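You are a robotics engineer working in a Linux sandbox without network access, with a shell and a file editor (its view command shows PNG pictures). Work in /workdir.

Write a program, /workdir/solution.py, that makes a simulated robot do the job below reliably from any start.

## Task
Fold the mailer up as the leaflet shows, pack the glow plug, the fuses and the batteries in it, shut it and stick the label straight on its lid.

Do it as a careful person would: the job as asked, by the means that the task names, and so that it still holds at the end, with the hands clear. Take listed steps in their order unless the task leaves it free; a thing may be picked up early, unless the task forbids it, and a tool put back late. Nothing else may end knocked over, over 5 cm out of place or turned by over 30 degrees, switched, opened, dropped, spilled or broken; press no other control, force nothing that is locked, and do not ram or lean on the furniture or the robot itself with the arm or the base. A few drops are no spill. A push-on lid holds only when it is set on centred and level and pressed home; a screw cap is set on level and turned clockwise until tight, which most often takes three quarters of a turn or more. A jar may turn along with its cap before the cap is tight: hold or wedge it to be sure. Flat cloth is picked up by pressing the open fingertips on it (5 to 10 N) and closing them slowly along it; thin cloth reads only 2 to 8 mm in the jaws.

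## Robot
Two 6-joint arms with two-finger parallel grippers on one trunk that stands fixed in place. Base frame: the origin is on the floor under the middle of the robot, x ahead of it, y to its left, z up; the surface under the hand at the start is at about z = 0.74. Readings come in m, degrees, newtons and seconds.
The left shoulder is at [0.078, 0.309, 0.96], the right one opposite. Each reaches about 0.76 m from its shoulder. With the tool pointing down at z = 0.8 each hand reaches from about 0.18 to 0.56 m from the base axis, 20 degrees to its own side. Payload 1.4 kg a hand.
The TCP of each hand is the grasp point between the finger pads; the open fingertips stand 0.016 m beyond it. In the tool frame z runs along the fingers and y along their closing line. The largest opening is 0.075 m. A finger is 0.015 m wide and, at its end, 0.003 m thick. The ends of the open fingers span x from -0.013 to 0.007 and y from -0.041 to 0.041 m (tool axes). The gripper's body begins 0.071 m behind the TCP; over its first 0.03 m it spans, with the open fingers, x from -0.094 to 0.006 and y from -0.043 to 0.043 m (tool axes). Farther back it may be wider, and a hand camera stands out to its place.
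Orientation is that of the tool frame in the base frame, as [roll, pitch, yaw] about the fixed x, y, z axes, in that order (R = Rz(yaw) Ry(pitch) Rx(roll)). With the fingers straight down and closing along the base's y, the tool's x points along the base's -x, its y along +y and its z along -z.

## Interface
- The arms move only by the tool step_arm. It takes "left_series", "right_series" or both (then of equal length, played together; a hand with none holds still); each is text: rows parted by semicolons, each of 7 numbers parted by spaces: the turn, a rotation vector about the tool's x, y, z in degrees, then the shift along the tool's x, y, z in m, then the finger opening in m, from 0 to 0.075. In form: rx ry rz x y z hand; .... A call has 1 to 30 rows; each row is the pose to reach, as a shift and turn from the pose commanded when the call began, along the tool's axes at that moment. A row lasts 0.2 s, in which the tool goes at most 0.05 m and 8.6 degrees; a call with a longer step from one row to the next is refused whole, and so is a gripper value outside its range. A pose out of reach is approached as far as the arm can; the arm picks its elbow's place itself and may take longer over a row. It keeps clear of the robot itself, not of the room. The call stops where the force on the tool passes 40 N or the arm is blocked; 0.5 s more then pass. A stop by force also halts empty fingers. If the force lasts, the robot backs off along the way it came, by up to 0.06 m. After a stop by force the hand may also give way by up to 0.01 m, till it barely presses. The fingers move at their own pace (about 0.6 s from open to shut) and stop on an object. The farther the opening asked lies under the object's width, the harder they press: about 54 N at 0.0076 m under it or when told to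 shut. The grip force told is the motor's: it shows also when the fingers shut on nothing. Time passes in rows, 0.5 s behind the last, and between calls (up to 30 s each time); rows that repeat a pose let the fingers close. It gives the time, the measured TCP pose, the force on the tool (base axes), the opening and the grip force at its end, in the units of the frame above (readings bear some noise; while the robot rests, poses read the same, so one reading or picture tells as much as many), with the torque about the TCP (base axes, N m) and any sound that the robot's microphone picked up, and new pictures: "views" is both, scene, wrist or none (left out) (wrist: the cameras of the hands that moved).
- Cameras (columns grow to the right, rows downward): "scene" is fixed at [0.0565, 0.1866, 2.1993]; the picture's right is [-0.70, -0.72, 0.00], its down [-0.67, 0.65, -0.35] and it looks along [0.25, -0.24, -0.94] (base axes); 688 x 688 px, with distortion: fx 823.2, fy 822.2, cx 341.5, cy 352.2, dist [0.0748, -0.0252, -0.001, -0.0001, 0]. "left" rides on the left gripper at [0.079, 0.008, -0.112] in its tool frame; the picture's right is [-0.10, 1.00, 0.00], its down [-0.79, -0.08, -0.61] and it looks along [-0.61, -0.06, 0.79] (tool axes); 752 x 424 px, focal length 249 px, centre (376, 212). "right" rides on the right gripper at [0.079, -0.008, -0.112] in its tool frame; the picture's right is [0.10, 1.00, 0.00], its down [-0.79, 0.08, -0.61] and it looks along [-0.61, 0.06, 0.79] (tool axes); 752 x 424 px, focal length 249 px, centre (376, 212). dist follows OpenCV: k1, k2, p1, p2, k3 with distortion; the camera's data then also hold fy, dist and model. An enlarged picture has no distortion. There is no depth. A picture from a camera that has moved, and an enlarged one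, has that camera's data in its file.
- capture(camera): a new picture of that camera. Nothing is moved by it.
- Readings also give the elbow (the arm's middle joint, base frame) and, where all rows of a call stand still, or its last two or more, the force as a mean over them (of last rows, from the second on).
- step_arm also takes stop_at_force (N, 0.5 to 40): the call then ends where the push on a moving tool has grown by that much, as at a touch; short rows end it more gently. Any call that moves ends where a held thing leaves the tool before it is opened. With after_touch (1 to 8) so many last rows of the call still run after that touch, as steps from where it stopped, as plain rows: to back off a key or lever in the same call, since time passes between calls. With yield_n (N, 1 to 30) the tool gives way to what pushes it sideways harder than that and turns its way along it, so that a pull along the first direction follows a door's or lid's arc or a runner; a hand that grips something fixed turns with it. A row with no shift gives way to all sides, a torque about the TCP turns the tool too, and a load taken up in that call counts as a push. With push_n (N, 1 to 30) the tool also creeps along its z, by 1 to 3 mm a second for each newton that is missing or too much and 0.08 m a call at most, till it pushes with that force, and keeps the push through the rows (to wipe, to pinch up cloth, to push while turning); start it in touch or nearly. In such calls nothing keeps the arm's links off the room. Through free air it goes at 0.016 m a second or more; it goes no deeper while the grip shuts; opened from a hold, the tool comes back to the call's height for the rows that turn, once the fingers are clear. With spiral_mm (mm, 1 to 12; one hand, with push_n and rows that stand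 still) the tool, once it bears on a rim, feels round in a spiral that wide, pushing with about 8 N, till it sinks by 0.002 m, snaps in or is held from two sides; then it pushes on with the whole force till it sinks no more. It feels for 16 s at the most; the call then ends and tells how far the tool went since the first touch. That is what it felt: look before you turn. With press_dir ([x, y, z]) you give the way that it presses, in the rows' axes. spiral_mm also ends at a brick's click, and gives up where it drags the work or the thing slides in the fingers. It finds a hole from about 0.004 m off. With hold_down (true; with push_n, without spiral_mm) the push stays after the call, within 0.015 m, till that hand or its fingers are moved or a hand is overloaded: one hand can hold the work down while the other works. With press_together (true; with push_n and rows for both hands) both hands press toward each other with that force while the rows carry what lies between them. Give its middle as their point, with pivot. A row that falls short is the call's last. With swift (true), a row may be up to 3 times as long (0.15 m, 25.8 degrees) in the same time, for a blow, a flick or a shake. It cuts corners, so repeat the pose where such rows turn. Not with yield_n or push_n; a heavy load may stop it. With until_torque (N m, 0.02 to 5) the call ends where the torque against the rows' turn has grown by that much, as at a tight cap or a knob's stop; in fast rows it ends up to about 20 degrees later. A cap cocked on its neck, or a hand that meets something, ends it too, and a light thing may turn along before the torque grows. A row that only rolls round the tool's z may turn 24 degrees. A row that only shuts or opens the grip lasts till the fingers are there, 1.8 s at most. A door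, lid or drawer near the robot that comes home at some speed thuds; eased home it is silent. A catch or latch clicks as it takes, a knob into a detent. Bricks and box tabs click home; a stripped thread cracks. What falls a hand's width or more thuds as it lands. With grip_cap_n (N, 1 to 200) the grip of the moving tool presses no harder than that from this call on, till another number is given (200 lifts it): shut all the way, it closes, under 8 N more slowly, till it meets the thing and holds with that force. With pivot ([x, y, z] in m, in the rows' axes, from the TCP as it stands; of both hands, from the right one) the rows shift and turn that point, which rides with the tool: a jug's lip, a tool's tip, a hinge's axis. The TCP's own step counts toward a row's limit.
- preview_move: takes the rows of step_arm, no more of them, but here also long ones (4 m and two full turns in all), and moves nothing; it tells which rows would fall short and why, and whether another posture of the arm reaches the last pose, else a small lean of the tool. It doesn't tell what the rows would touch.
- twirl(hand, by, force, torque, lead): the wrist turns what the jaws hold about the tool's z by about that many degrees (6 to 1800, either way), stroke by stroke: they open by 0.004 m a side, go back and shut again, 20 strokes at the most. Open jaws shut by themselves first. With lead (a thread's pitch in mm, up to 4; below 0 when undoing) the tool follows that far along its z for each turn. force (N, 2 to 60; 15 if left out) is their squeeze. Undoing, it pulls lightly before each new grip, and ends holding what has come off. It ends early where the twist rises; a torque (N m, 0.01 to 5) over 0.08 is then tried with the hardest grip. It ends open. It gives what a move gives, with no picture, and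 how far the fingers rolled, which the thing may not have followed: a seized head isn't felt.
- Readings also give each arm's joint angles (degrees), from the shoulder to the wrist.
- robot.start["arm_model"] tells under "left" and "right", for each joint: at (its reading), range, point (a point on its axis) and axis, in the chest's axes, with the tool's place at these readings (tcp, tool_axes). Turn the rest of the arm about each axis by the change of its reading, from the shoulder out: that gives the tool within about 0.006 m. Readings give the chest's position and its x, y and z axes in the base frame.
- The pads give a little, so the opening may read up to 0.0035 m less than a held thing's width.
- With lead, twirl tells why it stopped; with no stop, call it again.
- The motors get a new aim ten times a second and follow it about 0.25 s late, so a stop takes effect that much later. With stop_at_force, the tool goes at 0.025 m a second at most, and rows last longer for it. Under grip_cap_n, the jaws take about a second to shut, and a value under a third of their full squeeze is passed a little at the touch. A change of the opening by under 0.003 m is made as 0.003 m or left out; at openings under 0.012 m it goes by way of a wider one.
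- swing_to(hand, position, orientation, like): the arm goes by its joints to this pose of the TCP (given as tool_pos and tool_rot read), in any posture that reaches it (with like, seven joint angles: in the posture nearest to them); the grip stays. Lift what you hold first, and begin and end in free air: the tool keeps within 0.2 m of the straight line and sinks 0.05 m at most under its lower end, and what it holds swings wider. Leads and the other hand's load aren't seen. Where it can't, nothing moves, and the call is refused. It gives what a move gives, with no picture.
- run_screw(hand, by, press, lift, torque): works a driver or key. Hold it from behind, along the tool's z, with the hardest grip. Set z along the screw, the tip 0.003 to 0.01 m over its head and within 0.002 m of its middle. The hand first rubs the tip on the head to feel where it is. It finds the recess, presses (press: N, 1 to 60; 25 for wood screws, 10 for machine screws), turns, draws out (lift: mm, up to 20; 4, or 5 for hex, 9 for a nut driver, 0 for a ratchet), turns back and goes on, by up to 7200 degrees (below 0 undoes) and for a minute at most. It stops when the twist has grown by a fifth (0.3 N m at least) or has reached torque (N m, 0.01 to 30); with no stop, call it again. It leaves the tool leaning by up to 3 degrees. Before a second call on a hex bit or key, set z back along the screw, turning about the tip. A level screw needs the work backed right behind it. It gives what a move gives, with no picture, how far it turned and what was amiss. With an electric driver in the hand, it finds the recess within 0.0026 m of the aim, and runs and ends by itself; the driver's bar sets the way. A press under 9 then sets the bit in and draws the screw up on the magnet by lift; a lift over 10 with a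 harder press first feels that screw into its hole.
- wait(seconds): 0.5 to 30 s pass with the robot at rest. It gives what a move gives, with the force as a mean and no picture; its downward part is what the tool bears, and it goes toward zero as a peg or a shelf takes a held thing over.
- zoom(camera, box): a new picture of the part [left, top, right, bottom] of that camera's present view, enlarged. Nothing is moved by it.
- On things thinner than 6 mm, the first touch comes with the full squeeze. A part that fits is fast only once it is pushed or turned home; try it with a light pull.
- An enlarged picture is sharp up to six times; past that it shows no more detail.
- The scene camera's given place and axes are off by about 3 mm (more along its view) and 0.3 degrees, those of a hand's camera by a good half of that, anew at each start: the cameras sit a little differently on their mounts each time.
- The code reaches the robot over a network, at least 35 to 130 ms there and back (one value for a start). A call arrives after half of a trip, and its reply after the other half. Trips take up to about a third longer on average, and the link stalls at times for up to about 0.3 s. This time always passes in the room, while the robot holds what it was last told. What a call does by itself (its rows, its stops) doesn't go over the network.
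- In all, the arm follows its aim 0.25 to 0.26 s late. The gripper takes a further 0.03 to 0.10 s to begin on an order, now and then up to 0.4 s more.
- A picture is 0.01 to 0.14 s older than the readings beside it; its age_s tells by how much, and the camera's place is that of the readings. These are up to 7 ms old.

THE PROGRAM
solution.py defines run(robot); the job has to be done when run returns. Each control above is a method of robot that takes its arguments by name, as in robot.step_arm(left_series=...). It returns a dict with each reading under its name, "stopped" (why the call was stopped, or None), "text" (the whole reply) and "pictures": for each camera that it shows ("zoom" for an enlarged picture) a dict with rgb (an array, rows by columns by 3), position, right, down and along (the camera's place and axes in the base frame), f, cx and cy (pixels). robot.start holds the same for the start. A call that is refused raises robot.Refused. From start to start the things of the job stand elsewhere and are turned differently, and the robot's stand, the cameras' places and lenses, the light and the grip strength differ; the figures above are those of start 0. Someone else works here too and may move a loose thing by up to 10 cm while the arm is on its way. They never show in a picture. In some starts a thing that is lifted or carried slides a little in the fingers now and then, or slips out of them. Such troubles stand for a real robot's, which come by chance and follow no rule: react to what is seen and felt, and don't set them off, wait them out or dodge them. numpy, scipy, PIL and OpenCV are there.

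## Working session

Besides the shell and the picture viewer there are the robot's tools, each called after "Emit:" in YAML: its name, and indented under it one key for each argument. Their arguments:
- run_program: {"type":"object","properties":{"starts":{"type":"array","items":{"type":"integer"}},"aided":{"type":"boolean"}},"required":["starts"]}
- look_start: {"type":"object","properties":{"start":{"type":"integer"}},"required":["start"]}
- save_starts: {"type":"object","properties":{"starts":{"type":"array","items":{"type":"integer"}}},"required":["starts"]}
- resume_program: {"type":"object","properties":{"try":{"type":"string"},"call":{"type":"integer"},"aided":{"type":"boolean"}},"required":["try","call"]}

Start 0 reads:
t: 0.0
left_tool_pos: [0.2781, 0.4394, 0.9505]
left_tool_rot: [-180.0, -1.2, -179.6]
left_contact_force: [0.4, 0.2, -0.8]
left_moment: [0.02, -0.01, 0.0]
left_gripper_width: 0.075
left_grip_force: 0.0
left_joint angles: [-27.8, 6.8, 0.0, 104.3, 70.0, 90.6, -27.3]
left_elbow: [0.1052, 0.324, 1.222]
right_tool_pos: [0.325, -0.2226, 0.9542]
right_tool_rot: [179.4, 0.1, -179.7]
right_contact_force: [-0.3, 0.2, -0.3]
right_moment: [0.02, 0.0, 0.04]
right_gripper_width: 0.075
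right_grip_force: 0.2
right_joint angles: [13.8, 10.2, 0.0, 99.3, 70.2, 89.4, 13.5]
right_elbow: [0.1252, -0.2839, 1.22]
chest position: [-0.0002, 0.0, 0.9599]
chest axes: [[1.0, -0.0002, 0.0], [0.0002, 1.0, 0.0], [0.0, 0.0, 1.0]]
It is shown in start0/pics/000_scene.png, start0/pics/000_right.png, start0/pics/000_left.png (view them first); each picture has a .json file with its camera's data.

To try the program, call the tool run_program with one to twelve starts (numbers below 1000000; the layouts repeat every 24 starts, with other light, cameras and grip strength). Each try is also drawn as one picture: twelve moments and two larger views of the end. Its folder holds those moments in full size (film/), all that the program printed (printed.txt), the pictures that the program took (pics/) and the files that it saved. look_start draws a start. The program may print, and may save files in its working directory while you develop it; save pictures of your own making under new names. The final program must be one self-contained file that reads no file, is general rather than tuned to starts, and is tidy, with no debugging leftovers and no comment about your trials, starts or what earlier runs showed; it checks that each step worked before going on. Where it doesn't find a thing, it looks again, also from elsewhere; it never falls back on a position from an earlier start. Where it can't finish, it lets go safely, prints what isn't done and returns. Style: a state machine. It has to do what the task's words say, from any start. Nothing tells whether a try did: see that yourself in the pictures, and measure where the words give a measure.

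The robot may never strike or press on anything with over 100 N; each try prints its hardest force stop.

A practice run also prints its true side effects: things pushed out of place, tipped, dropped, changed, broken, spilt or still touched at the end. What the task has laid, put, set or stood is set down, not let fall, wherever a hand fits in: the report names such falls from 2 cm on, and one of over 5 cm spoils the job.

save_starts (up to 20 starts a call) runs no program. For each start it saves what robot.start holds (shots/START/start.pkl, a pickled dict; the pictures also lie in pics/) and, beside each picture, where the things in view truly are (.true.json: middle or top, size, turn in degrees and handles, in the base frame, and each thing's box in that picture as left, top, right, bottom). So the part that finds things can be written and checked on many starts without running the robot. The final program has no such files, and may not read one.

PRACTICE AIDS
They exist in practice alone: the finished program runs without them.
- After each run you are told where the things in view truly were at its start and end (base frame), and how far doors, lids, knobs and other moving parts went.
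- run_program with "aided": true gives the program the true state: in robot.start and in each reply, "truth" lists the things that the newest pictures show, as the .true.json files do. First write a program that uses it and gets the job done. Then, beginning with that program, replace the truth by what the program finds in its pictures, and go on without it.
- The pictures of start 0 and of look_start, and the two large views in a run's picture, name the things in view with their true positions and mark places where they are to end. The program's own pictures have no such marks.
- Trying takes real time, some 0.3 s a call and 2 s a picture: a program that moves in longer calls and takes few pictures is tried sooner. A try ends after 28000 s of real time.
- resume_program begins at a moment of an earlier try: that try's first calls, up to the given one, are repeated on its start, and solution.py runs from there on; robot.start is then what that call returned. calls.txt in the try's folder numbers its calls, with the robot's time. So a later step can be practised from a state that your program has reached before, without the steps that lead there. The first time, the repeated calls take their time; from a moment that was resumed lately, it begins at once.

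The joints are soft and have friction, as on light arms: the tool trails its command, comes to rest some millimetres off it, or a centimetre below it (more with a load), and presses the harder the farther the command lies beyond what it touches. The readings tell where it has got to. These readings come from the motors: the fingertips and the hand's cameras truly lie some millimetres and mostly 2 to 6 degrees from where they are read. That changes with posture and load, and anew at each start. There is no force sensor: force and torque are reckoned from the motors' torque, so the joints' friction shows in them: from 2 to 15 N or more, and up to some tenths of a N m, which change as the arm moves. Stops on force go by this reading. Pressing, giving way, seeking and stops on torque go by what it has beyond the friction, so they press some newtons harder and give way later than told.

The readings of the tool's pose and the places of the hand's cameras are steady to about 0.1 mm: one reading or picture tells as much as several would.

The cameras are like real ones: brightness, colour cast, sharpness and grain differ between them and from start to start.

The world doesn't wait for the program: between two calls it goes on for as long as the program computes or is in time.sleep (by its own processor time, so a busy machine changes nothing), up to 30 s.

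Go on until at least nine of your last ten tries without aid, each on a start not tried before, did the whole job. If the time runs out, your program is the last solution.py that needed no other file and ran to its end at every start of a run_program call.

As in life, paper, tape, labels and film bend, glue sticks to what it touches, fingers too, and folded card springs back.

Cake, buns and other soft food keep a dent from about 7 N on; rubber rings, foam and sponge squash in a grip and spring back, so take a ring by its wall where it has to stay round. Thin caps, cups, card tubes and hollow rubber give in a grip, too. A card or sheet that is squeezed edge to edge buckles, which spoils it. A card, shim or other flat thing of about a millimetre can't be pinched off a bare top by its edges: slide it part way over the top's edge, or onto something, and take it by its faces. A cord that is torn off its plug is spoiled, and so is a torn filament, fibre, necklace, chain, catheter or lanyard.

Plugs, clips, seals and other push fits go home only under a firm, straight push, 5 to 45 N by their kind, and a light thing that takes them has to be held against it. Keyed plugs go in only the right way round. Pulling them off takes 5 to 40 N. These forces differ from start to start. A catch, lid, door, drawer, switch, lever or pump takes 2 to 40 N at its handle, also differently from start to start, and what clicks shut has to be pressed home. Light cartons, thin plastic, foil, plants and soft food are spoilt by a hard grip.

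```bash
cd /workdir; ls -laR . | head -50; nproc; free -g; python3 -V
```

```text
.:
total 16
drwxr-xr-x  4 agent agent 4096 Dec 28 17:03 .
drwxr-xr-x 22 root  root  4096 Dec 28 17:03 ..
drwxr-xr-x  2 agent agent 4096 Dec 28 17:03 pics
drwxr-xr-x  3 agent agent 4096 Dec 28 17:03 start0

./pics:
total 8
drwxr-xr-x 2 agent agent 4096 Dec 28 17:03 .
drwxr-xr-x 4 agent agent 4096 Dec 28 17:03 ..

./start0:
total 12
drwxr-xr-x 3 agent agent 4096 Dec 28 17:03 .
drwxr-xr-x 4 agent agent 4096 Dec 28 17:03 ..
drwxr-xr-x 2 agent agent 4096 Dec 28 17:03 pics

./start0/pics:
total 1596
drwxr-xr-x 2 agent agent   4096 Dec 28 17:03 .
drwxr-xr-x 3 agent agent   4096 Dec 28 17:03 ..
-rw-r--r-- 1 agent agent    199 Jan  1  1970 000_left.json
-rw-r--r-- 1 agent agent 492938 Jan  1  1970 000_left.png
-rw-r--r-- 1 agent agent    196 Jan  1  1970 000_right.json
-rw-r--r-- 1 agent agent 495868 Jan  1  1970 000_right.png
-rw-r--r-- 1 agent agent    274 Jan  1  1970 000_scene.json
-rw-r--r-- 1 agent agent 618413 Jan  1  1970 000_scene.png
2
               total        used        free      shared  buff/cache   available
Mem:               3           0           3           0           0           3
Swap:              0           0           0
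Python 3.13.15
```

View /workdir/start0/pics/000_scene.png

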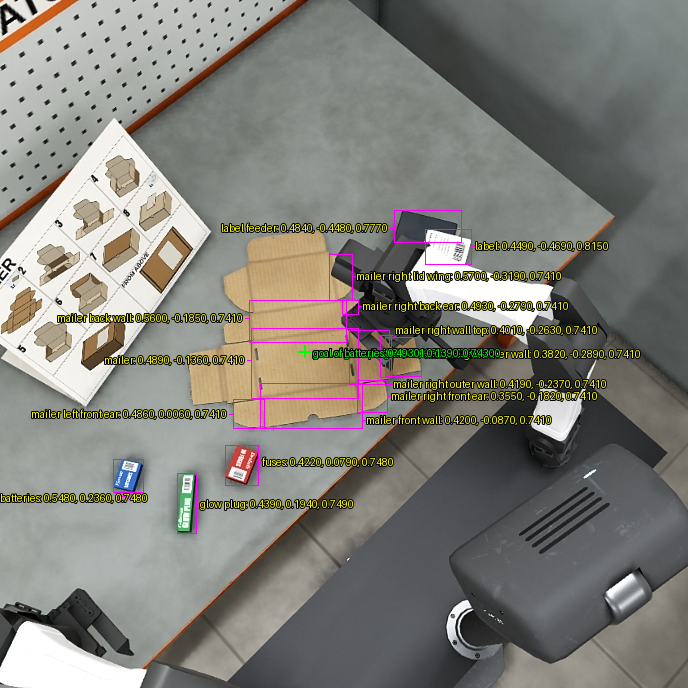

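View /workdir/start0/pics/000_right.png

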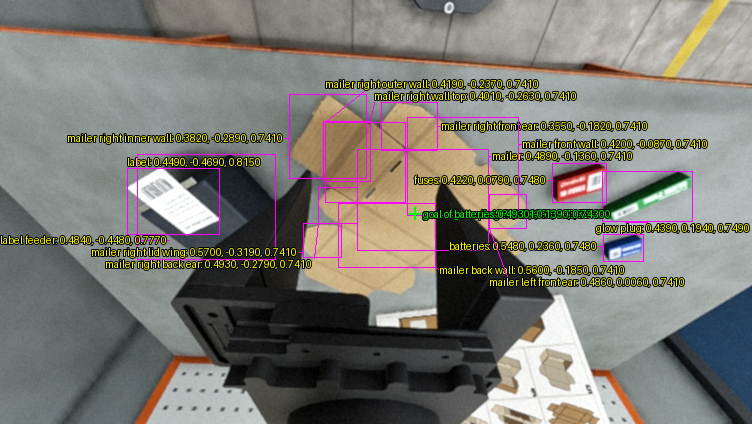

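View /workdir/start0/pics/000_left.png

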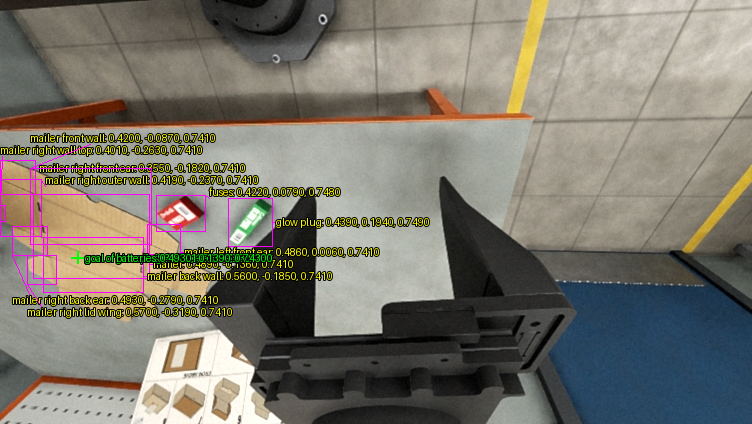

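Emit:
save_starts:
  starts: [0,1,2,3,4,5,6,7,8,9,10,11]

```text
shots/0: start.pkl, pics/000_scene.true.json, pics/000_right.true.json, pics/000_left.true.json
shots/1: start.pkl, pics/000_scene.true.json, pics/000_right.true.json, pics/000_left.true.json
shots/2: start.pkl, pics/000_scene.true.json, pics/000_right.true.json, pics/000_left.true.json
shots/3: start.pkl, pics/000_scene.true.json, pics/000_right.true.json, pics/000_left.true.json
shots/4: start.pkl, pics/000_scene.true.json, pics/000_right.true.json, pics/000_left.true.json
shots/5: start.pkl, pics/000_scene.true.json, pics/000_right.true.json, pics/000_left.true.json
shots/6: start.pkl, pics/000_scene.true.json, pics/000_right.true.json, pics/000_left.true.json
shots/7: start.pkl, pics/000_scene.true.json, pics/000_right.true.json, pics/000_left.true.json
shots/8: start.pkl, pics/000_scene.true.json, pics/000_right.true.json, pics/000_left.true.json
shots/9: start.pkl, pics/000_scene.true.json, pics/000_right.true.json, pics/000_left.true.json
shots/10: start.pkl, pics/000_scene.true.json, pics/000_right.true.json, pics/000_left.true.json
shots/11: start.pkl, pics/000_scene.true.json, pics/000_right.true.json, pics/000_left.true.json
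```

```bash
cd /workdir; cat start0/pics/*.json; ls -R shots | head -30; ls pics | head; pip list 2>/dev/null
```

```text
{"position": [0.2013, 0.4461, 1.0648], "right": [0.0901, 0.9959, -0.0024], "down": [0.8002, -0.071, 0.5954], "along": [0.5929, -0.0556, -0.8034], "f": 249.2, "cx": 376.0, "cy": 212.0, "age_s": 0.041}{"position": [0.2461, -0.2331, 1.0653], "right": [-0.1029, 0.9947, 0.0099], "down": [0.785, 0.0751, 0.6149], "along": [0.611, 0.071, -0.7885], "f": 249.2, "cx": 376.0, "cy": 212.0, "age_s": 0.023}{"position": [0.0565, 0.1866, 2.1993], "right": [-0.6955, -0.7186, 0.0], "down": [-0.674, 0.6523, -0.3468], "along": [0.2492, -0.2412, -0.938], "f": 823.2, "cx": 341.5, "cy": 352.2, "fy": 822.2, "dist": [0.0748, -0.0252, -0.001, -0.0001, 0], "model": "radial", "age_s": 0.1}shots:
0
1
10
11
2
3
4
5
6
7
8
9

shots/0:
pics
start.pkl

shots/0/pics:
000_left.json
000_left.png
000_left.true.json
000_right.json
000_right.png
000_right.true.json
000_scene.json
000_scene.png
000_scene.true.json

shots/1:
```

Emit:
save_starts:
  starts: [12,13,14,15,16,17,18,19,20,21,22,23]

```text
shots/12: start.pkl, pics/000_scene.true.json, pics/000_right.true.json, pics/000_left.true.json
shots/13: start.pkl, pics/000_scene.true.json, pics/000_right.true.json, pics/000_left.true.json
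shots/14: start.pkl, pics/000_scene.true.json, pics/000_right.true.json, pics/000_left.true.json
shots/15: start.pkl, pics/000_scene.true.json, pics/000_right.true.json, pics/000_left.true.json
shots/16: start.pkl, pics/000_scene.true.json, pics/000_right.true.json, pics/000_left.true.json
shots/17: start.pkl, pics/000_scene.true.json, pics/000_right.true.json, pics/000_left.true.json
shots/18: start.pkl, pics/000_scene.true.json, pics/000_right.true.json, pics/000_left.true.json
shots/19: start.pkl, pics/000_scene.true.json, pics/000_right.true.json, pics/000_left.true.json
shots/20: start.pkl, pics/000_scene.true.json, pics/000_right.true.json, pics/000_left.true.json
shots/21: start.pkl, pics/000_scene.true.json, pics/000_right.true.json, pics/000_left.true.json
shots/22: start.pkl, pics/000_scene.true.json, pics/000_right.true.json, pics/000_left.true.json
shots/23: start.pkl, pics/000_scene.true.json, pics/000_right.true.json, pics/000_left.true.json
```

```bash
cd /workdir; cat shots/0/pics/000_scene.true.json; echo; python3 -c "
import pickle
d=pickle.load(open('shots/0/start.pkl','rb'))
for k,v in d.items():
    if k!='pictures': print(k, repr(v))
    else:
        for c,p in v.items(): print(c,{a:(b if a!='rgb' else b.shape) for a,b in p.items()})
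"; python3 -c "
import sys,pkgutil
print([m.name for m in pkgutil.iter_modules() if 'site-packages' in str(m.module_finder)])"
```

```text
{"time_s": 0.0, "things": [{"name": "mailer", "centre": [0.489, -0.136, 0.741], "size": [0.186, 0.113, 0.003], "yaw": -125.0, "tilt": 0, "foot_top_z": [0.74, 0.743], "box": [251, 328, 358, 398]}, {"name": "glow plug", "centre": [0.439, 0.194, 0.749], "size": [0.1, 0.022, 0.019], "yaw": -45.0, "tilt": 0, "foot_top_z": [0.74, 0.759], "box": [177, 473, 196, 533]}, {"name": "mailer inside", "top": [0.493, -0.139, 0.743], "size": [0.142, 0.086], "yaw": -125.0}, {"name": "fuses", "centre": [0.422, 0.079, 0.748], "size": [0.06, 0.04, 0.016], "yaw": 117.0, "tilt": 0, "foot_top_z": [0.74, 0.756], "box": [225, 445, 258, 485]}, {"name": "batteries", "centre": [0.548, 0.236, 0.748], "size": [0.05, 0.036, 0.016], "yaw": -57.0, "tilt": 0, "foot_top_z": [0.74, 0.756], "box": [113, 459, 143, 492]}, {"name": "label", "centre": [0.449, -0.469, 0.815], "size": [0.062, 0.084, 0.0], "yaw": -60.0, "tilt": 0, "foot_top_z": [0.814, 0.816], "box": [425, 229, 471, 264]}, {"name": "mailer right front ear", "centre": [0.355, -0.182, 0.741], "handles": [[0.347, -0.2, 0.741]], "moves": "turns", "axis": [-0.82, 0.57, 0.0], "pivot": [0.367, -0.161, 0.741], "now": -0.0, "shut_open": [90.0, 0.0], "box": [357, 380, 387, 412]}, {"name": "mailer right wall top", "centre": [0.401, -0.263, 0.741], "moves": "turns", "axis": [-0.82, 0.57, 0.0], "pivot": [0.403, -0.26, 0.741], "now": 0.0, "shut_open": [90.0, 0.0], "box": [380, 335, 391, 377]}, {"name": "mailer right inner wall", "centre": [0.382, -0.289, 0.741], "handles": [[0.371, -0.306, 0.741]], "moves": "turns", "axis": [-0.82, 0.57, 0.0], "pivot": [0.399, -0.266, 0.741], "now": 0.0, "shut_open": [90.0, 0.0], "box": [385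, 337, 421, 376]}, {"name": "mailer right outer wall", "centre": [0.419, -0.237, 0.741], "moves": "turns", "axis": [-0.82, 0.57, 0.0], "pivot": [0.436, -0.213, 0.741], "now": -0.0, "shut_open": [90.0, 0.0], "box": [349, 330, 389, 384]}, {"name": "mailer front wall", "centre": [0.42, -0.087, 0.741], "moves": "turns", "axis": [0.57, 0.82, 0.0], "pivot": [0.443, -0.104, 0.741], "now": 0.0, "shut_open": [90.0, 0.0], "box": [260, 383, 362, 428]}, {"name": "mailer right back ear", "centre": [0.493, -0.279, 0.741], "handles": [[0.478, -0.292, 0.741]], "moves": "turns", "axis": [-0.82, 0.57, 0.0], "pivot": [0.509, -0.259, 0.741], "now": 0.0, "shut_open": [90.0, 0.0], "box": [342, 300, 358, 314]}, {"name": "mailer back wall", "centre": [0.56, -0.185, 0.741], "moves": "turns", "axis": [-0.57, -0.82, 0.0], "pivot": [0.536, -0.169, 0.741], "now": -0.0, "shut_open": [90.0, 0.0], "box": [249, 300, 346, 342]}, {"name": "label feeder", "centre": [0.484, -0.448, 0.777], "size": [0.12, 0.118, 0.075], "yaw": -60.0, "tilt": 0, "foot_top_z": [0.74, 0.815], "box": [394, 210, 461, 242]}, {"name": "mailer right lid wing", "centre": [0.57, -0.319, 0.741], "handles": [[0.568, -0.341, 0.741]], "moves": "turns", "axis": [-0.82, 0.57, 0.0], "pivot": [0.58, -0.3, 0.741], "now": 0.0, "shut_open": [90.0, 0.0], "box": [329, 254, 352, 300]}, {"name": "mailer left front ear", "centre": [0.486, 0.006, 0.741], "handles": [[0.501, 0.02, 0.741]], "moves": "turns", "axis": [0.82, -0.57, 0.0], "pivot": [0.47, -0.013, 0.741], "now": -0.0, "shut_open": [90.0, 0.0], "box": [233, 399, 264, 428]}]}
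stopped None
text 't: 0.0\nleft_tool_pos: [0.2781, 0.4394, 0.9505]\nleft_tool_rot: [-180.0, -1.2, -179.6]\nleft_contact_force: [0.4, 0.2, -0.8]\nleft_moment: [0.02, -0.01, 0.0]\nleft_gripper_width: 0.075\nleft_grip_force: 0.0\nleft_joint angles: [-27.8, 6.8, 0.0, 104.3, 70.0, 90.6, -27.3]\nleft_elbow: [0.1052, 0.324, 1.222]\nright_tool_pos: [0.325, -0.2226, 0.9542]\nright_tool_rot: [179.4, 0.1, -179.7]\nright_contact_force: [-0.3, 0.2, -0.3]\nright_moment: [0.02, 0.0, 0.04]\nright_gripper_width: 0.075\nright_grip_force: 0.2\nright_joint angles: [13.8, 10.2, 0.0, 99.3, 70.2, 89.4, 13.5]\nright_elbow: [0.1252, -0.2839, 1.22]\nchest position: [-0.0002, 0.0, 0.9599]\nchest axes: [[1.0, -0.0002, 0.0], [0.0002, 1.0, 0.0], [0.0, 0.0, 1.0]]'
t 0.0
left_tool_pos [0.2781, 0.4394, 0.9505]
left_tool_rot [-180.0, -1.2, -179.6]
left_contact_force [0.4, 0.2, -0.8]
left_moment [0.02, -0.01, 0.0]
left_gripper_width 0.075
left_grip_force 0.0
left_joint angles [-27.8, 6.8, 0.0, 104.3, 70.0, 90.6, -27.3]
left_elbow [0.1052, 0.324, 1.222]
right_tool_pos [0.325, -0.2226, 0.9542]
right_tool_rot [179.4, 0.1, -179.7]
right_contact_force [-0.3, 0.2, -0.3]
right_moment [0.02, 0.0, 0.04]
right_gripper_width 0.075
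right_grip_force 0.2
right_joint angles [13.8, 10.2, 0.0, 99.3, 70.2, 89.4, 13.5]
right_elbow [0.1252, -0.2839, 1.22]
chest position [-0.0002, 0.0, 0.9599]
chest axes [[1.0, -0.0002, 0.0], [0.0002, 1.0, 0.0], [0.0, 0.0, 1.0]]
scene {'position': array([0.0565, 0.1866, 2.1993]), 'right': array([-0.6955, -0.7186,  0.    ]), 'down': array([-0.674 ,  0.6523, -0.3468]), 'along': array([ 0.2492, -0.2412, -0.938 ]), 'f': 823.2, 'cx': 341.5, 'cy': 352.2, 'fy': 822.2, 'dist': array([ 0.0748, -0.0252, -0.001 , -0.0001,  0.    ]), 'model': 'radial', 'age_s': 0.1, 'rgb': (688, 688, 3)}
right {'position': array([ 0.2461, -0.2331,  1.0653]), 'right': array([-0.1029,  0.9947,  0.0099]), 'down': array([0.785 , 0.0751, 0.6149]), 'along': array([ 0.611 ,  0.071 , -0.7885]), 'f': 249.2, 'cx': 376.0, 'cy': 212.0, 'age_s': 0.023, 'rgb': (424, 752, 3)}
left {'position': array([0.2013, 0.4461, 1.0648]), 'right': array([ 0.0901,  0.9959, -0.0024]), 'down': array([ 0.8002, -0.071 ,  0.5954]), 'along': array([ 0.5929, -0.0556, -0.8034]), 'f': 249.2, 'cx': 376.0, 'cy': 212.0, 'age_s': 0.041, 'rgb': (424, 752, 3)}
arm_model {'left': {'at': [-27.76, 6.77, 0.0, 104.32, 69.96, 90.57, -27.35], 'range': [[-148.0, 173.0], [-88.0, 118.0], [0.0, 0.0], [2.0, 175.0], [-88.0, 88.0], [2.0, 178.0], [-118.0, 118.0]], 'point': [[0.06, 0.3, -0.0409], [0.0777, 0.3093, 0.0], [0.0777, 0.3093, 0.0], [0.1052, 0.3238, 0.2622], [0.3266, 0.4403, 0.23], [0.3604, 0.4581, 0.1553], [0.3247, 0.4397, 0.1207]], 'axis': [[0.0, 0.0, -1.0], [-0.4658, 0.8849, 0.0], [0.0, 0.0, 0.0], [-0.4658, 0.8849, 0.0], [-0.4658, 0.8849, 0.0], [0.8848, 0.4657, -0.0183], [0.0208, -0.0004, 0.9998]], 'slides': [False, False, False, False, False, False, False], 'tcp': [0.278, 0.4394, -0.0094], 'tool_axes': [[-0.9998, -0.0071, 0.0208], [-0.0071, 1.0, 0.0005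], [-0.0208, 0.0004, -0.9998]]}, 'right': {'at': [13.8, 10.17, 0.0, 99.34, 70.21, 89.44, 13.5], 'range': [[-148.0, 173.0], [-88.0, 118.0], [0.0, 0.0], [2.0, 175.0], [-88.0, 88.0], [2.0, 178.0], [-118.0, 118.0]], 'point': [[0.06, -0.3, -0.0409], [0.0794, -0.2952, 0.0], [0.0794, -0.2952, 0.0], [0.1247, -0.2841, 0.2599], [0.3684, -0.2242, 0.2346], [0.4071, -0.2147, 0.1608], [0.3688, -0.2238, 0.1253]], 'axis': [[0.0, 0.0, 1.0], [-0.2386, 0.9711, 0.0], [0.0, 0.0, 0.0], [-0.2386, 0.9711, 0.0], [-0.2386, 0.9711, 0.0], [-0.9711, -0.2386, -0.005], [0.0025, 0.0108, -0.9999]], 'slides': [False, False, False, False, False, False, False], 'tcp': [0.3252, -0.2226, -0.0058], 'tool_axes': [[-1.0, -0.0054, -0.0026], [-0.0054, 0.9999, 0.0108], [0.0025, 0.0108, -0.9999]]}}
['OpenGL', 'PIL', 'absl', 'etils', 'fsspec', 'glfw', 'importlib_resources', 'mujoco', 'numpy', 'scipy', 'typing_extensions', 'zipp']
```

View /workdir/shots/0/pics/000_scene.png

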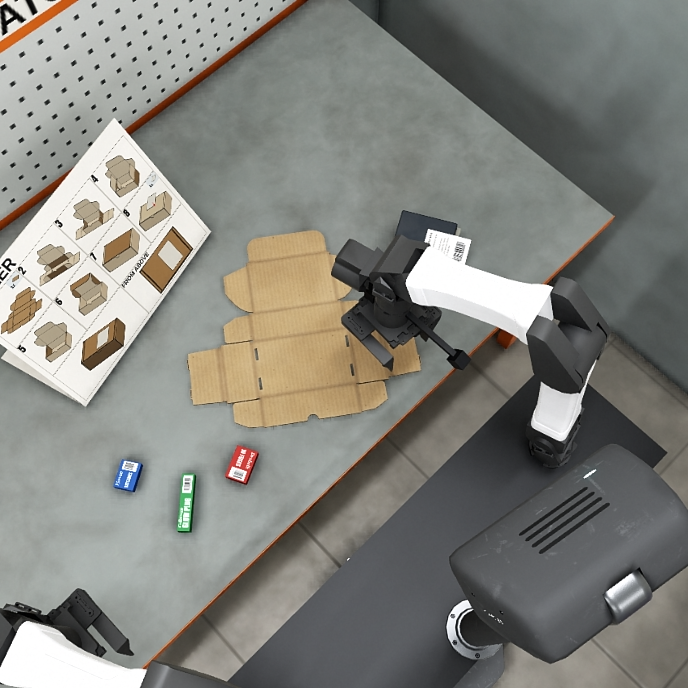

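View /workdir/dev/m0.png

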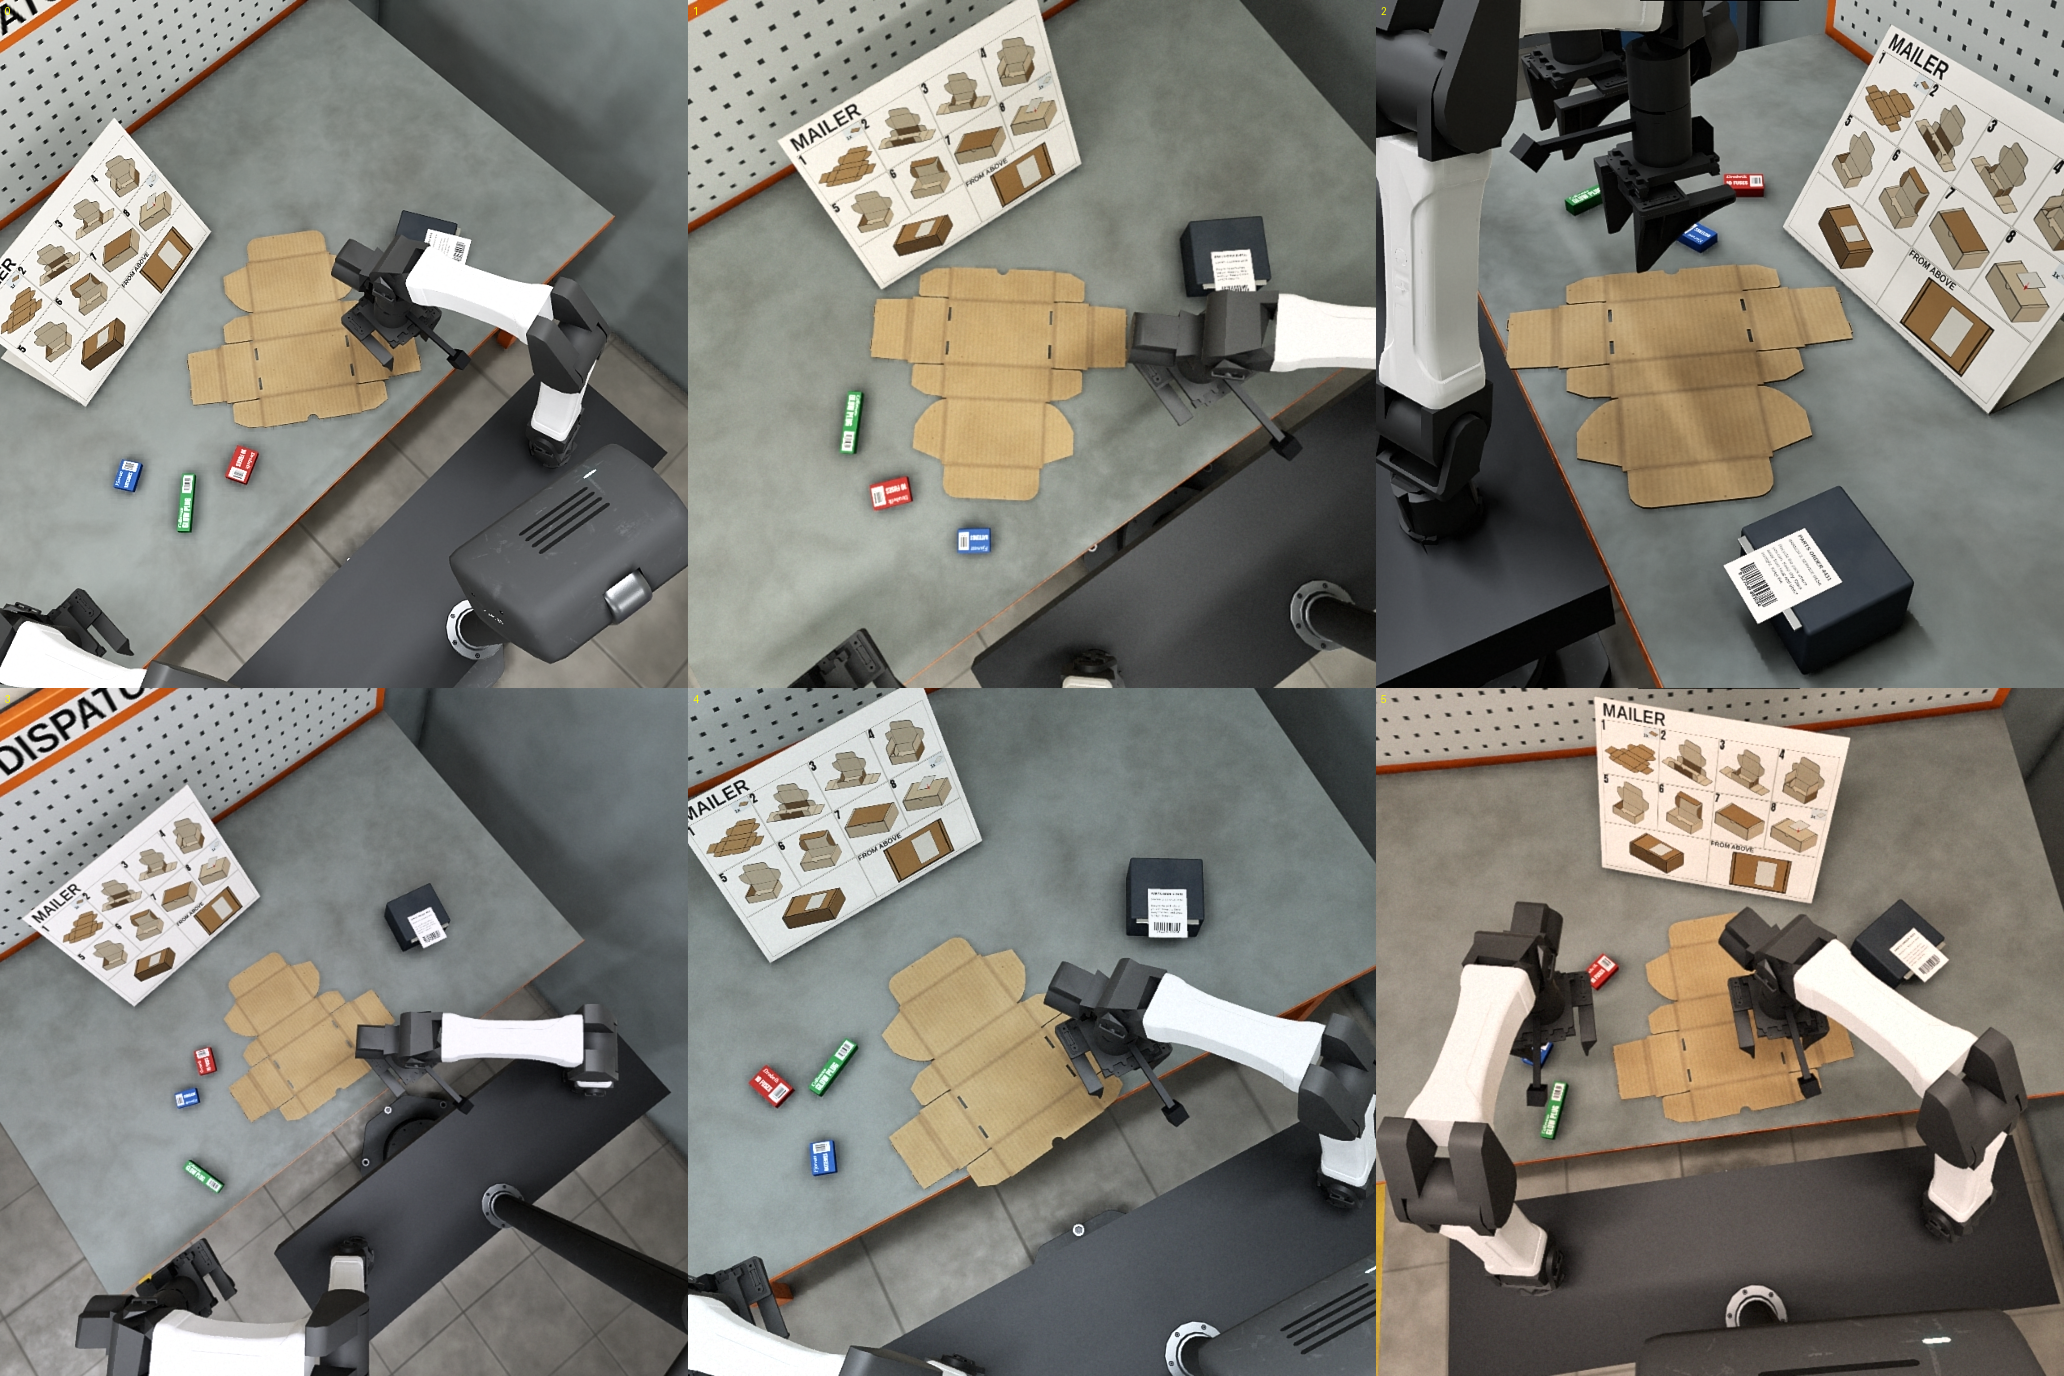

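View /workdir/dev/m2.png

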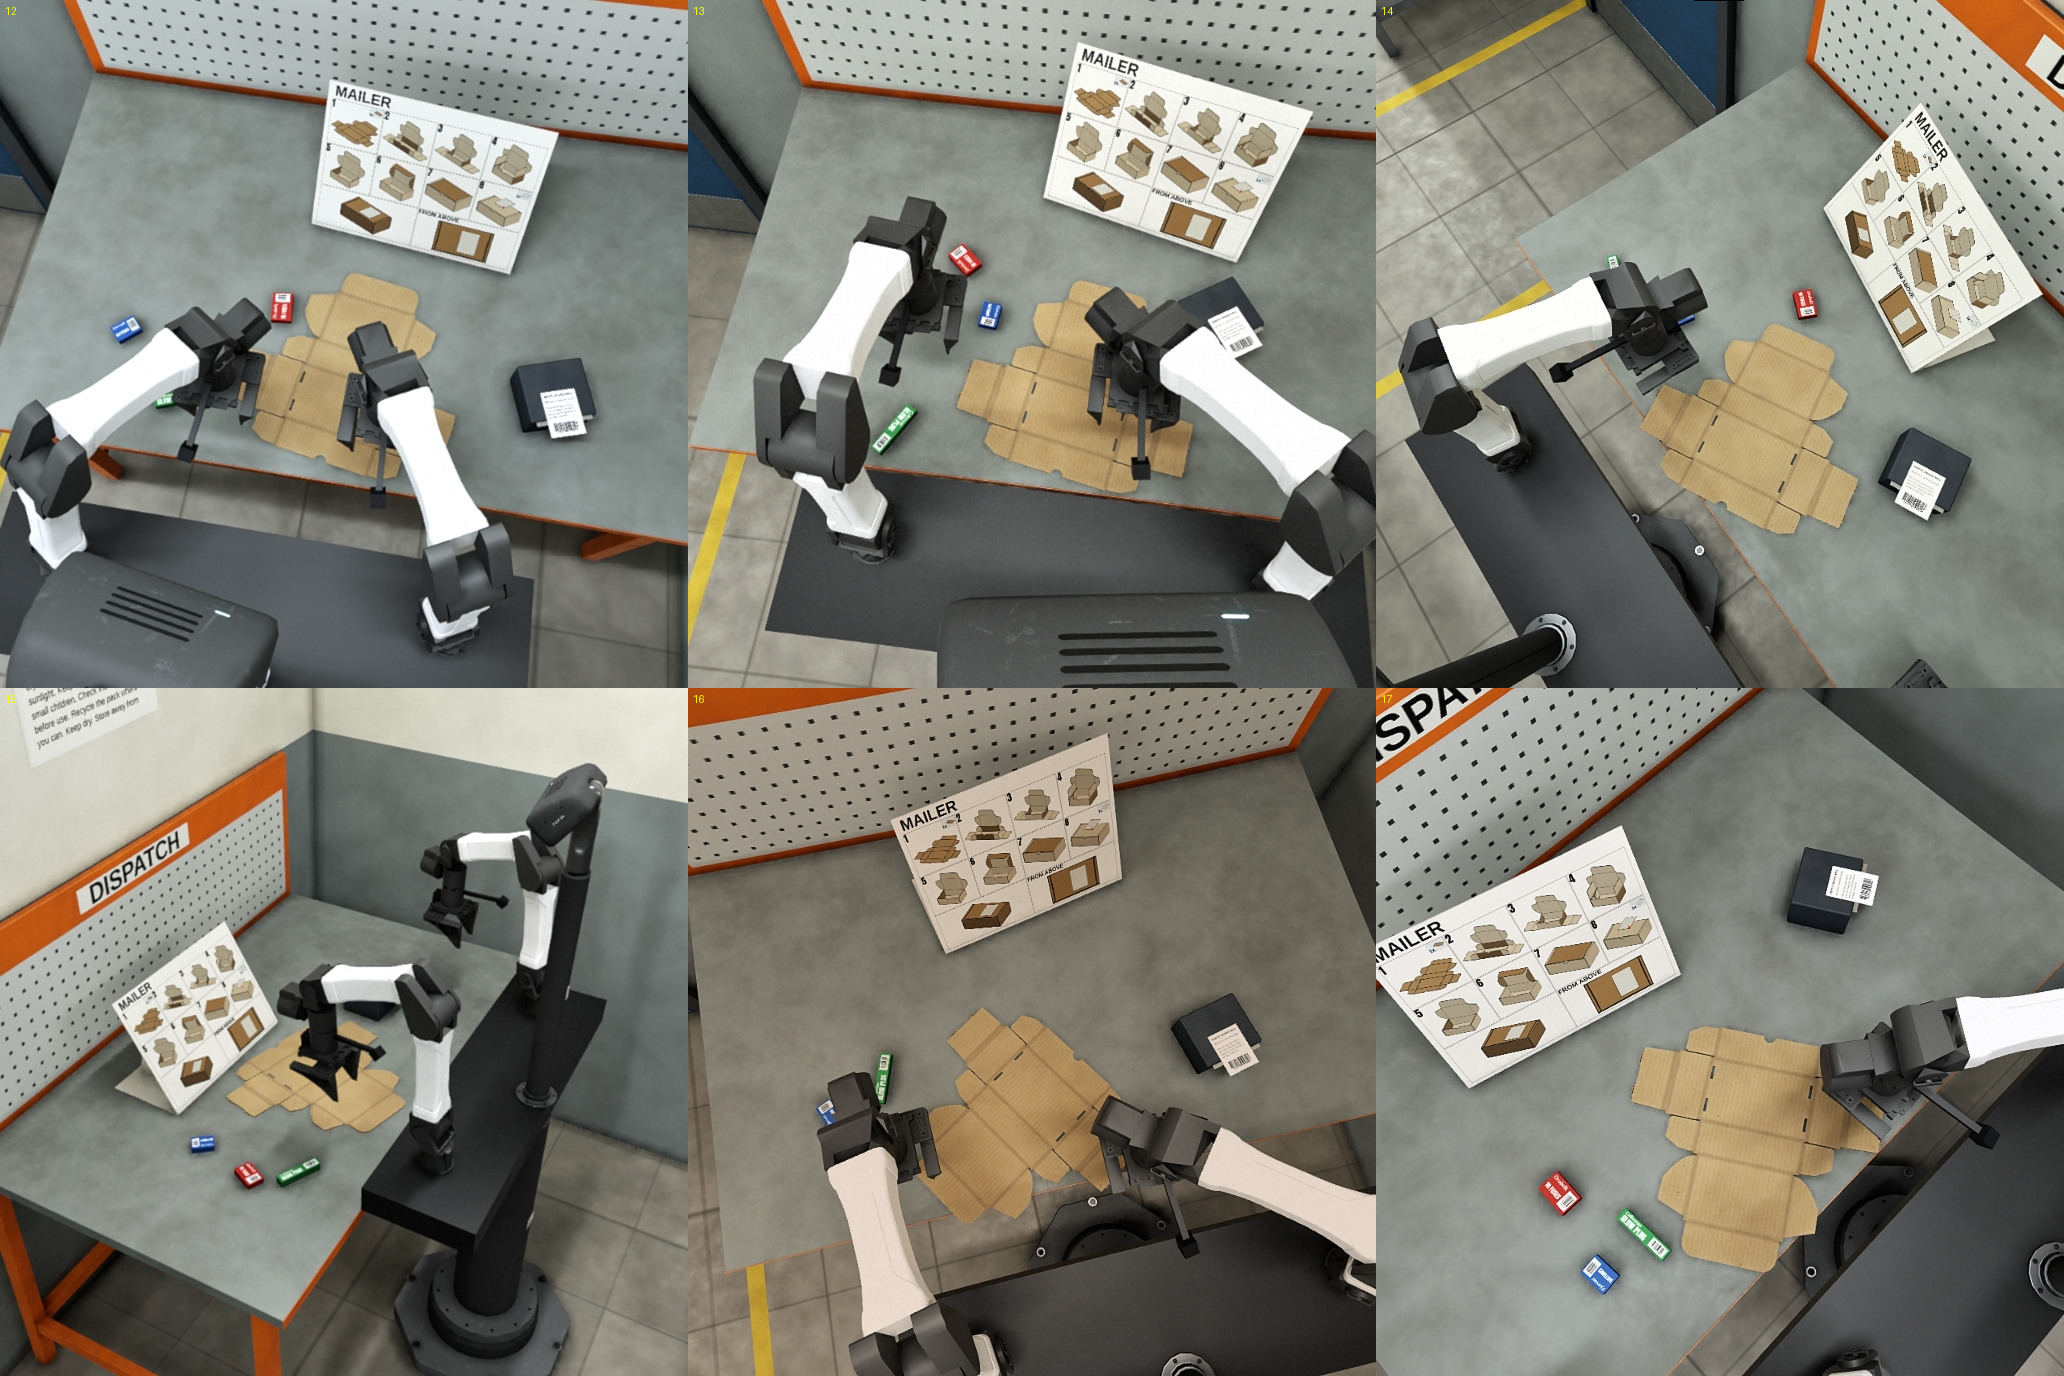

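```bash
cd /workdir; cat > solution.py <<'E'
import numpy as np, json
from PIL import Image
def run(robot):
    print(json.dumps(robot.start.get('truth')))
    print([a for a in dir(robot) if not a.startswith('_')])
    for b in [[220,0,350,130],[340,10,470,140],[220,80,350,210],[340,90,470,220]]:
        r=robot.zoom(camera='scene',box=b)
        print({k:(v if k!='rgb' else v.shape) for k,v in r['pictures']['zoom'].items()})
    print(r.keys()); print(r['text'])
    print(robot.swing_to(hand='right',position=[0.25,-0.55,1.0],orientation=[180,0,150])['text'])
    print(robot.swing_to(hand='left',position=[0.25,0.55,1.0],orientation=[180,0,210])['text'])
    r=robot.zoom(camera='scene',box=[220,190,500,470])
    r=robot.zoom(camera='scene',box=[470,200,590,320])
    print(json.dumps(r.get('truth')))
    print(robot.preview_move(left_series='0 0 0 0 0 0.1 0.05; 0 0 0 0.5 0 0 0.05'))
E
```

```text
(no output)
```

Emit:
run_program:
  starts: [5]
  aided: true

```text
start 5: the program ran to its end; ended at 4 s after 9 calls; force stops 0; side effects: none; picture: runs/003_start5/film.png
truly, at the start (base frame, m): mailer middle [0.384, -0.03, 0.741], turned -87.0 degrees; glow plug middle [0.316, 0.297, 0.749], turned -17.0 degrees; mailer inside top [0.388, -0.03, 0.743], turned -87.0 degrees; fuses middle [0.569, 0.198, 0.748], turned -48.0 degrees; batteries middle [0.426, 0.321, 0.748], turned -30.0 degrees; label middle [0.497, -0.377, 0.815], turned -55.0 degrees; mailer front wall middle [0.298, -0.035, 0.741], turned to 0.0 degrees (shut 90.0, open 0.0); mailer right front ear middle [0.306, -0.149, 0.741], turned to -0.0 degrees (shut 90.0, open 0.0); mailer left inner wall middle [0.373, 0.156, 0.741], turned to 0.0 degrees (shut 90.0, open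 0.0); mailer right outer wall middle [0.391, -0.152, 0.741], turned to -0.0 degrees (shut 90.0, open 0.0); mailer left wall top middle [0.375, 0.125, 0.741], turned to 0.0 degrees (shut 90.0, open 0.0); mailer right wall top middle [0.392, -0.185, 0.741], turned to 0.0 degrees (shut 90.0, open 0.0); mailer left outer wall middle [0.377, 0.092, 0.741], turned to -0.0 degrees (shut 90.0, open 0.0); mailer right inner wall middle [0.394, -0.216, 0.741], turned to 0.0 degrees (shut 90.0, open 0.0); mailer back wall middle [0.469, -0.025, 0.741], turned to -0.0 degrees (shut 90.0, open 0.0); mailer right back ear middle [0.474, -0.14, 0.741], turned to 0.0 degrees (shut 90.0, open 0.0)
truly, at the end (base frame, m): mailer middle [0.384, -0.03, 0.741], turned -87.0 degrees; glow plug middle [0.316, 0.297, 0.749], turned -17.0 degrees; mailer inside top [0.388, -0.03, 0.743], turned -87.0 degrees; fuses middle [0.569, 0.198, 0.748], turned -48.0 degrees; batteries middle [0.426, 0.321, 0.748], turned -30.0 degrees; label middle [0.497, -0.377, 0.815], turned -55.0 degrees; label feeder middle [0.531, -0.354, 0.777], turned -55.0 degrees; mailer right inner wall middle [0.394, -0.216, 0.741], turned to 0.0 degrees (shut 90.0, open 0.0)
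truly, parts that move: mailer front wall turns from 90 (shut) to 0 (open) degrees: 0 at the start, 0 to 0 on the way, 0 at the end; mailer right front ear turns from 90 (shut) to 0 (open) degrees: -0 at the start, -0 to -0 on the way, -0 at the end; mailer left inner wall turns from 90 (shut) to 0 (open) degrees: 0 at the start, 0 to 0 on the way, 0 at the end; mailer right outer wall turns from 90 (shut) to 0 (open) degrees: -0 at the start, -0 to -0 on the way, -0 at the end; mailer left wall top turns from 90 (shut) to 0 (open) degrees: 0 at the start, 0 to 0 on the way, 0 at the end; mailer right wall top turns from 90 (shut) to 0 (open) degrees: 0 at the start, 0 to 0 on the way, 0 at the end; mailer left outer wall turns from 90 (shut) to 0 (open) degrees: -0 at the start, -0 to -0 on the way, -0 at the end; mailer right inner wall turns from 90 (shut) to 0 (open) degrees: 0 at the start, 0 to 0 on the way, 0 at the end
2, 0.019], "yaw": -17.0, "tilt": 0, "foot_top_z": [0.74, 0.759]}, {"name": "mailer inside", "top": [0.388, -0.03, 0.743], "size": [0.142, 0.086], "yaw": -87.0}, {"name": "fuses", "centre": [0.569, 0.198, 0.748], "size": [0.06, 0.04, 0.016], "yaw": -48.0, "tilt": 0, "foot_top_z": [0.74, 0.756]}, {"name": "batteries", "centre": [0.426, 0.321, 0.748], "size": [0.05, 0.036, 0.016], "yaw": -30.0, "tilt": 0, "foot_top_z": [0.74, 0.756]}, {"name": "label", "centre": [0.497, -0.377, 0.815], "size": [0.062, 0.084, 0.0], "yaw": -55.0, "tilt": 0, "foot_top_z": [0.814, 0.816]}, {"name": "label feeder", "centre": [0.531, -0.354, 0.777], "size": [0.12, 0.118, 0.075], "yaw": -55.0, "tilt": 0, "foot_top_z": [0.74, 0.815]}, {"name": "mailer right inner wall", "centre": [0.394, -0.216, 0.741], "handles": [[0.395, -0.237, 0.741]], "moves": "turns", "axis": [-1.0, -0.06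, 0.0], "pivot": [0.393, -0.188, 0.741], "now": 0.0, "shut_open": [90.0, 0.0]}]
{'stopped': None, 'text': 'left hand would fall short: row 2 (row 2: joint 1, 6 at its end (1 is at the shoulder); short by 0.104 m and 0.0 degrees; no clear posture reaches the last pose from here)', 'left hand would fall short': 'row 2 (row 2: joint 1, 6 at its end (1 is at the shoulder); short by 0.104 m and 0.0 degrees; no clear posture reaches the last pose from here)', 'truth': [{'name': 'mailer', 'centre': [0.384, -0.03, 0.741], 'size': [0.186, 0.113, 0.003], 'yaw': -87.0, 'tilt': 0, 'foot_top_z': [0.74, 0.743]}, {'name': 'glow plug', 'centre': [0.316, 0.297, 0.749], 'size': [0.1, 0.022, 0.019], 'yaw': -17.0, 'tilt': 0, 'foot_top_z': [0.74, 0.759]}, {'name': 'mailer inside', 'top': [0.388, -0.03, 0.743], 'size': [0.142, 0.086], 'yaw': -87.0}, {'name': 'fuses', 'centre': [0.569, 0.198, 0.748], 'size': [0.06, 0.04, 0.016], 'yaw': -48.0, 'tilt': 0, 'foot_top_z': [0.74, 0.756]}, {'name': 'batteries', 'centre': [0.426, 0.321, 0.748], 'size': [0.05, 0.036, 0.016], 'yaw': -30.0, 'tilt': 0, 'foot_top_z': [0.74, 0.756]}, {'name': 'label', 'centre': [0.497, -0.377, 0.815], 'size': [0.062, 0.084, 0.0], 'yaw': -55.0, 'tilt': 0, 'foot_top_z': [0.814, 0.816]}, {'name': 'label feeder', 'centre': [0.531, -0.354, 0.777], 'size': [0.12, 0.118, 0.075], 'yaw': -55.0, 'tilt': 0, 'foot_top_z': [0.74, 0.815]}, {'name': 'mailer right inner wall', 'centre': [0.394, -0.216, 0.741], 'handles': [[0.395, -0.237, 0.741]], 'moves': 'turns', 'axis': [-1.0, -0.06, 0.0], 'pivot': [0.393, -0.188, 0.741], 'now': 0.0, 'shut_open': [90.0, 0.0]}], 'pictures': {}}
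```

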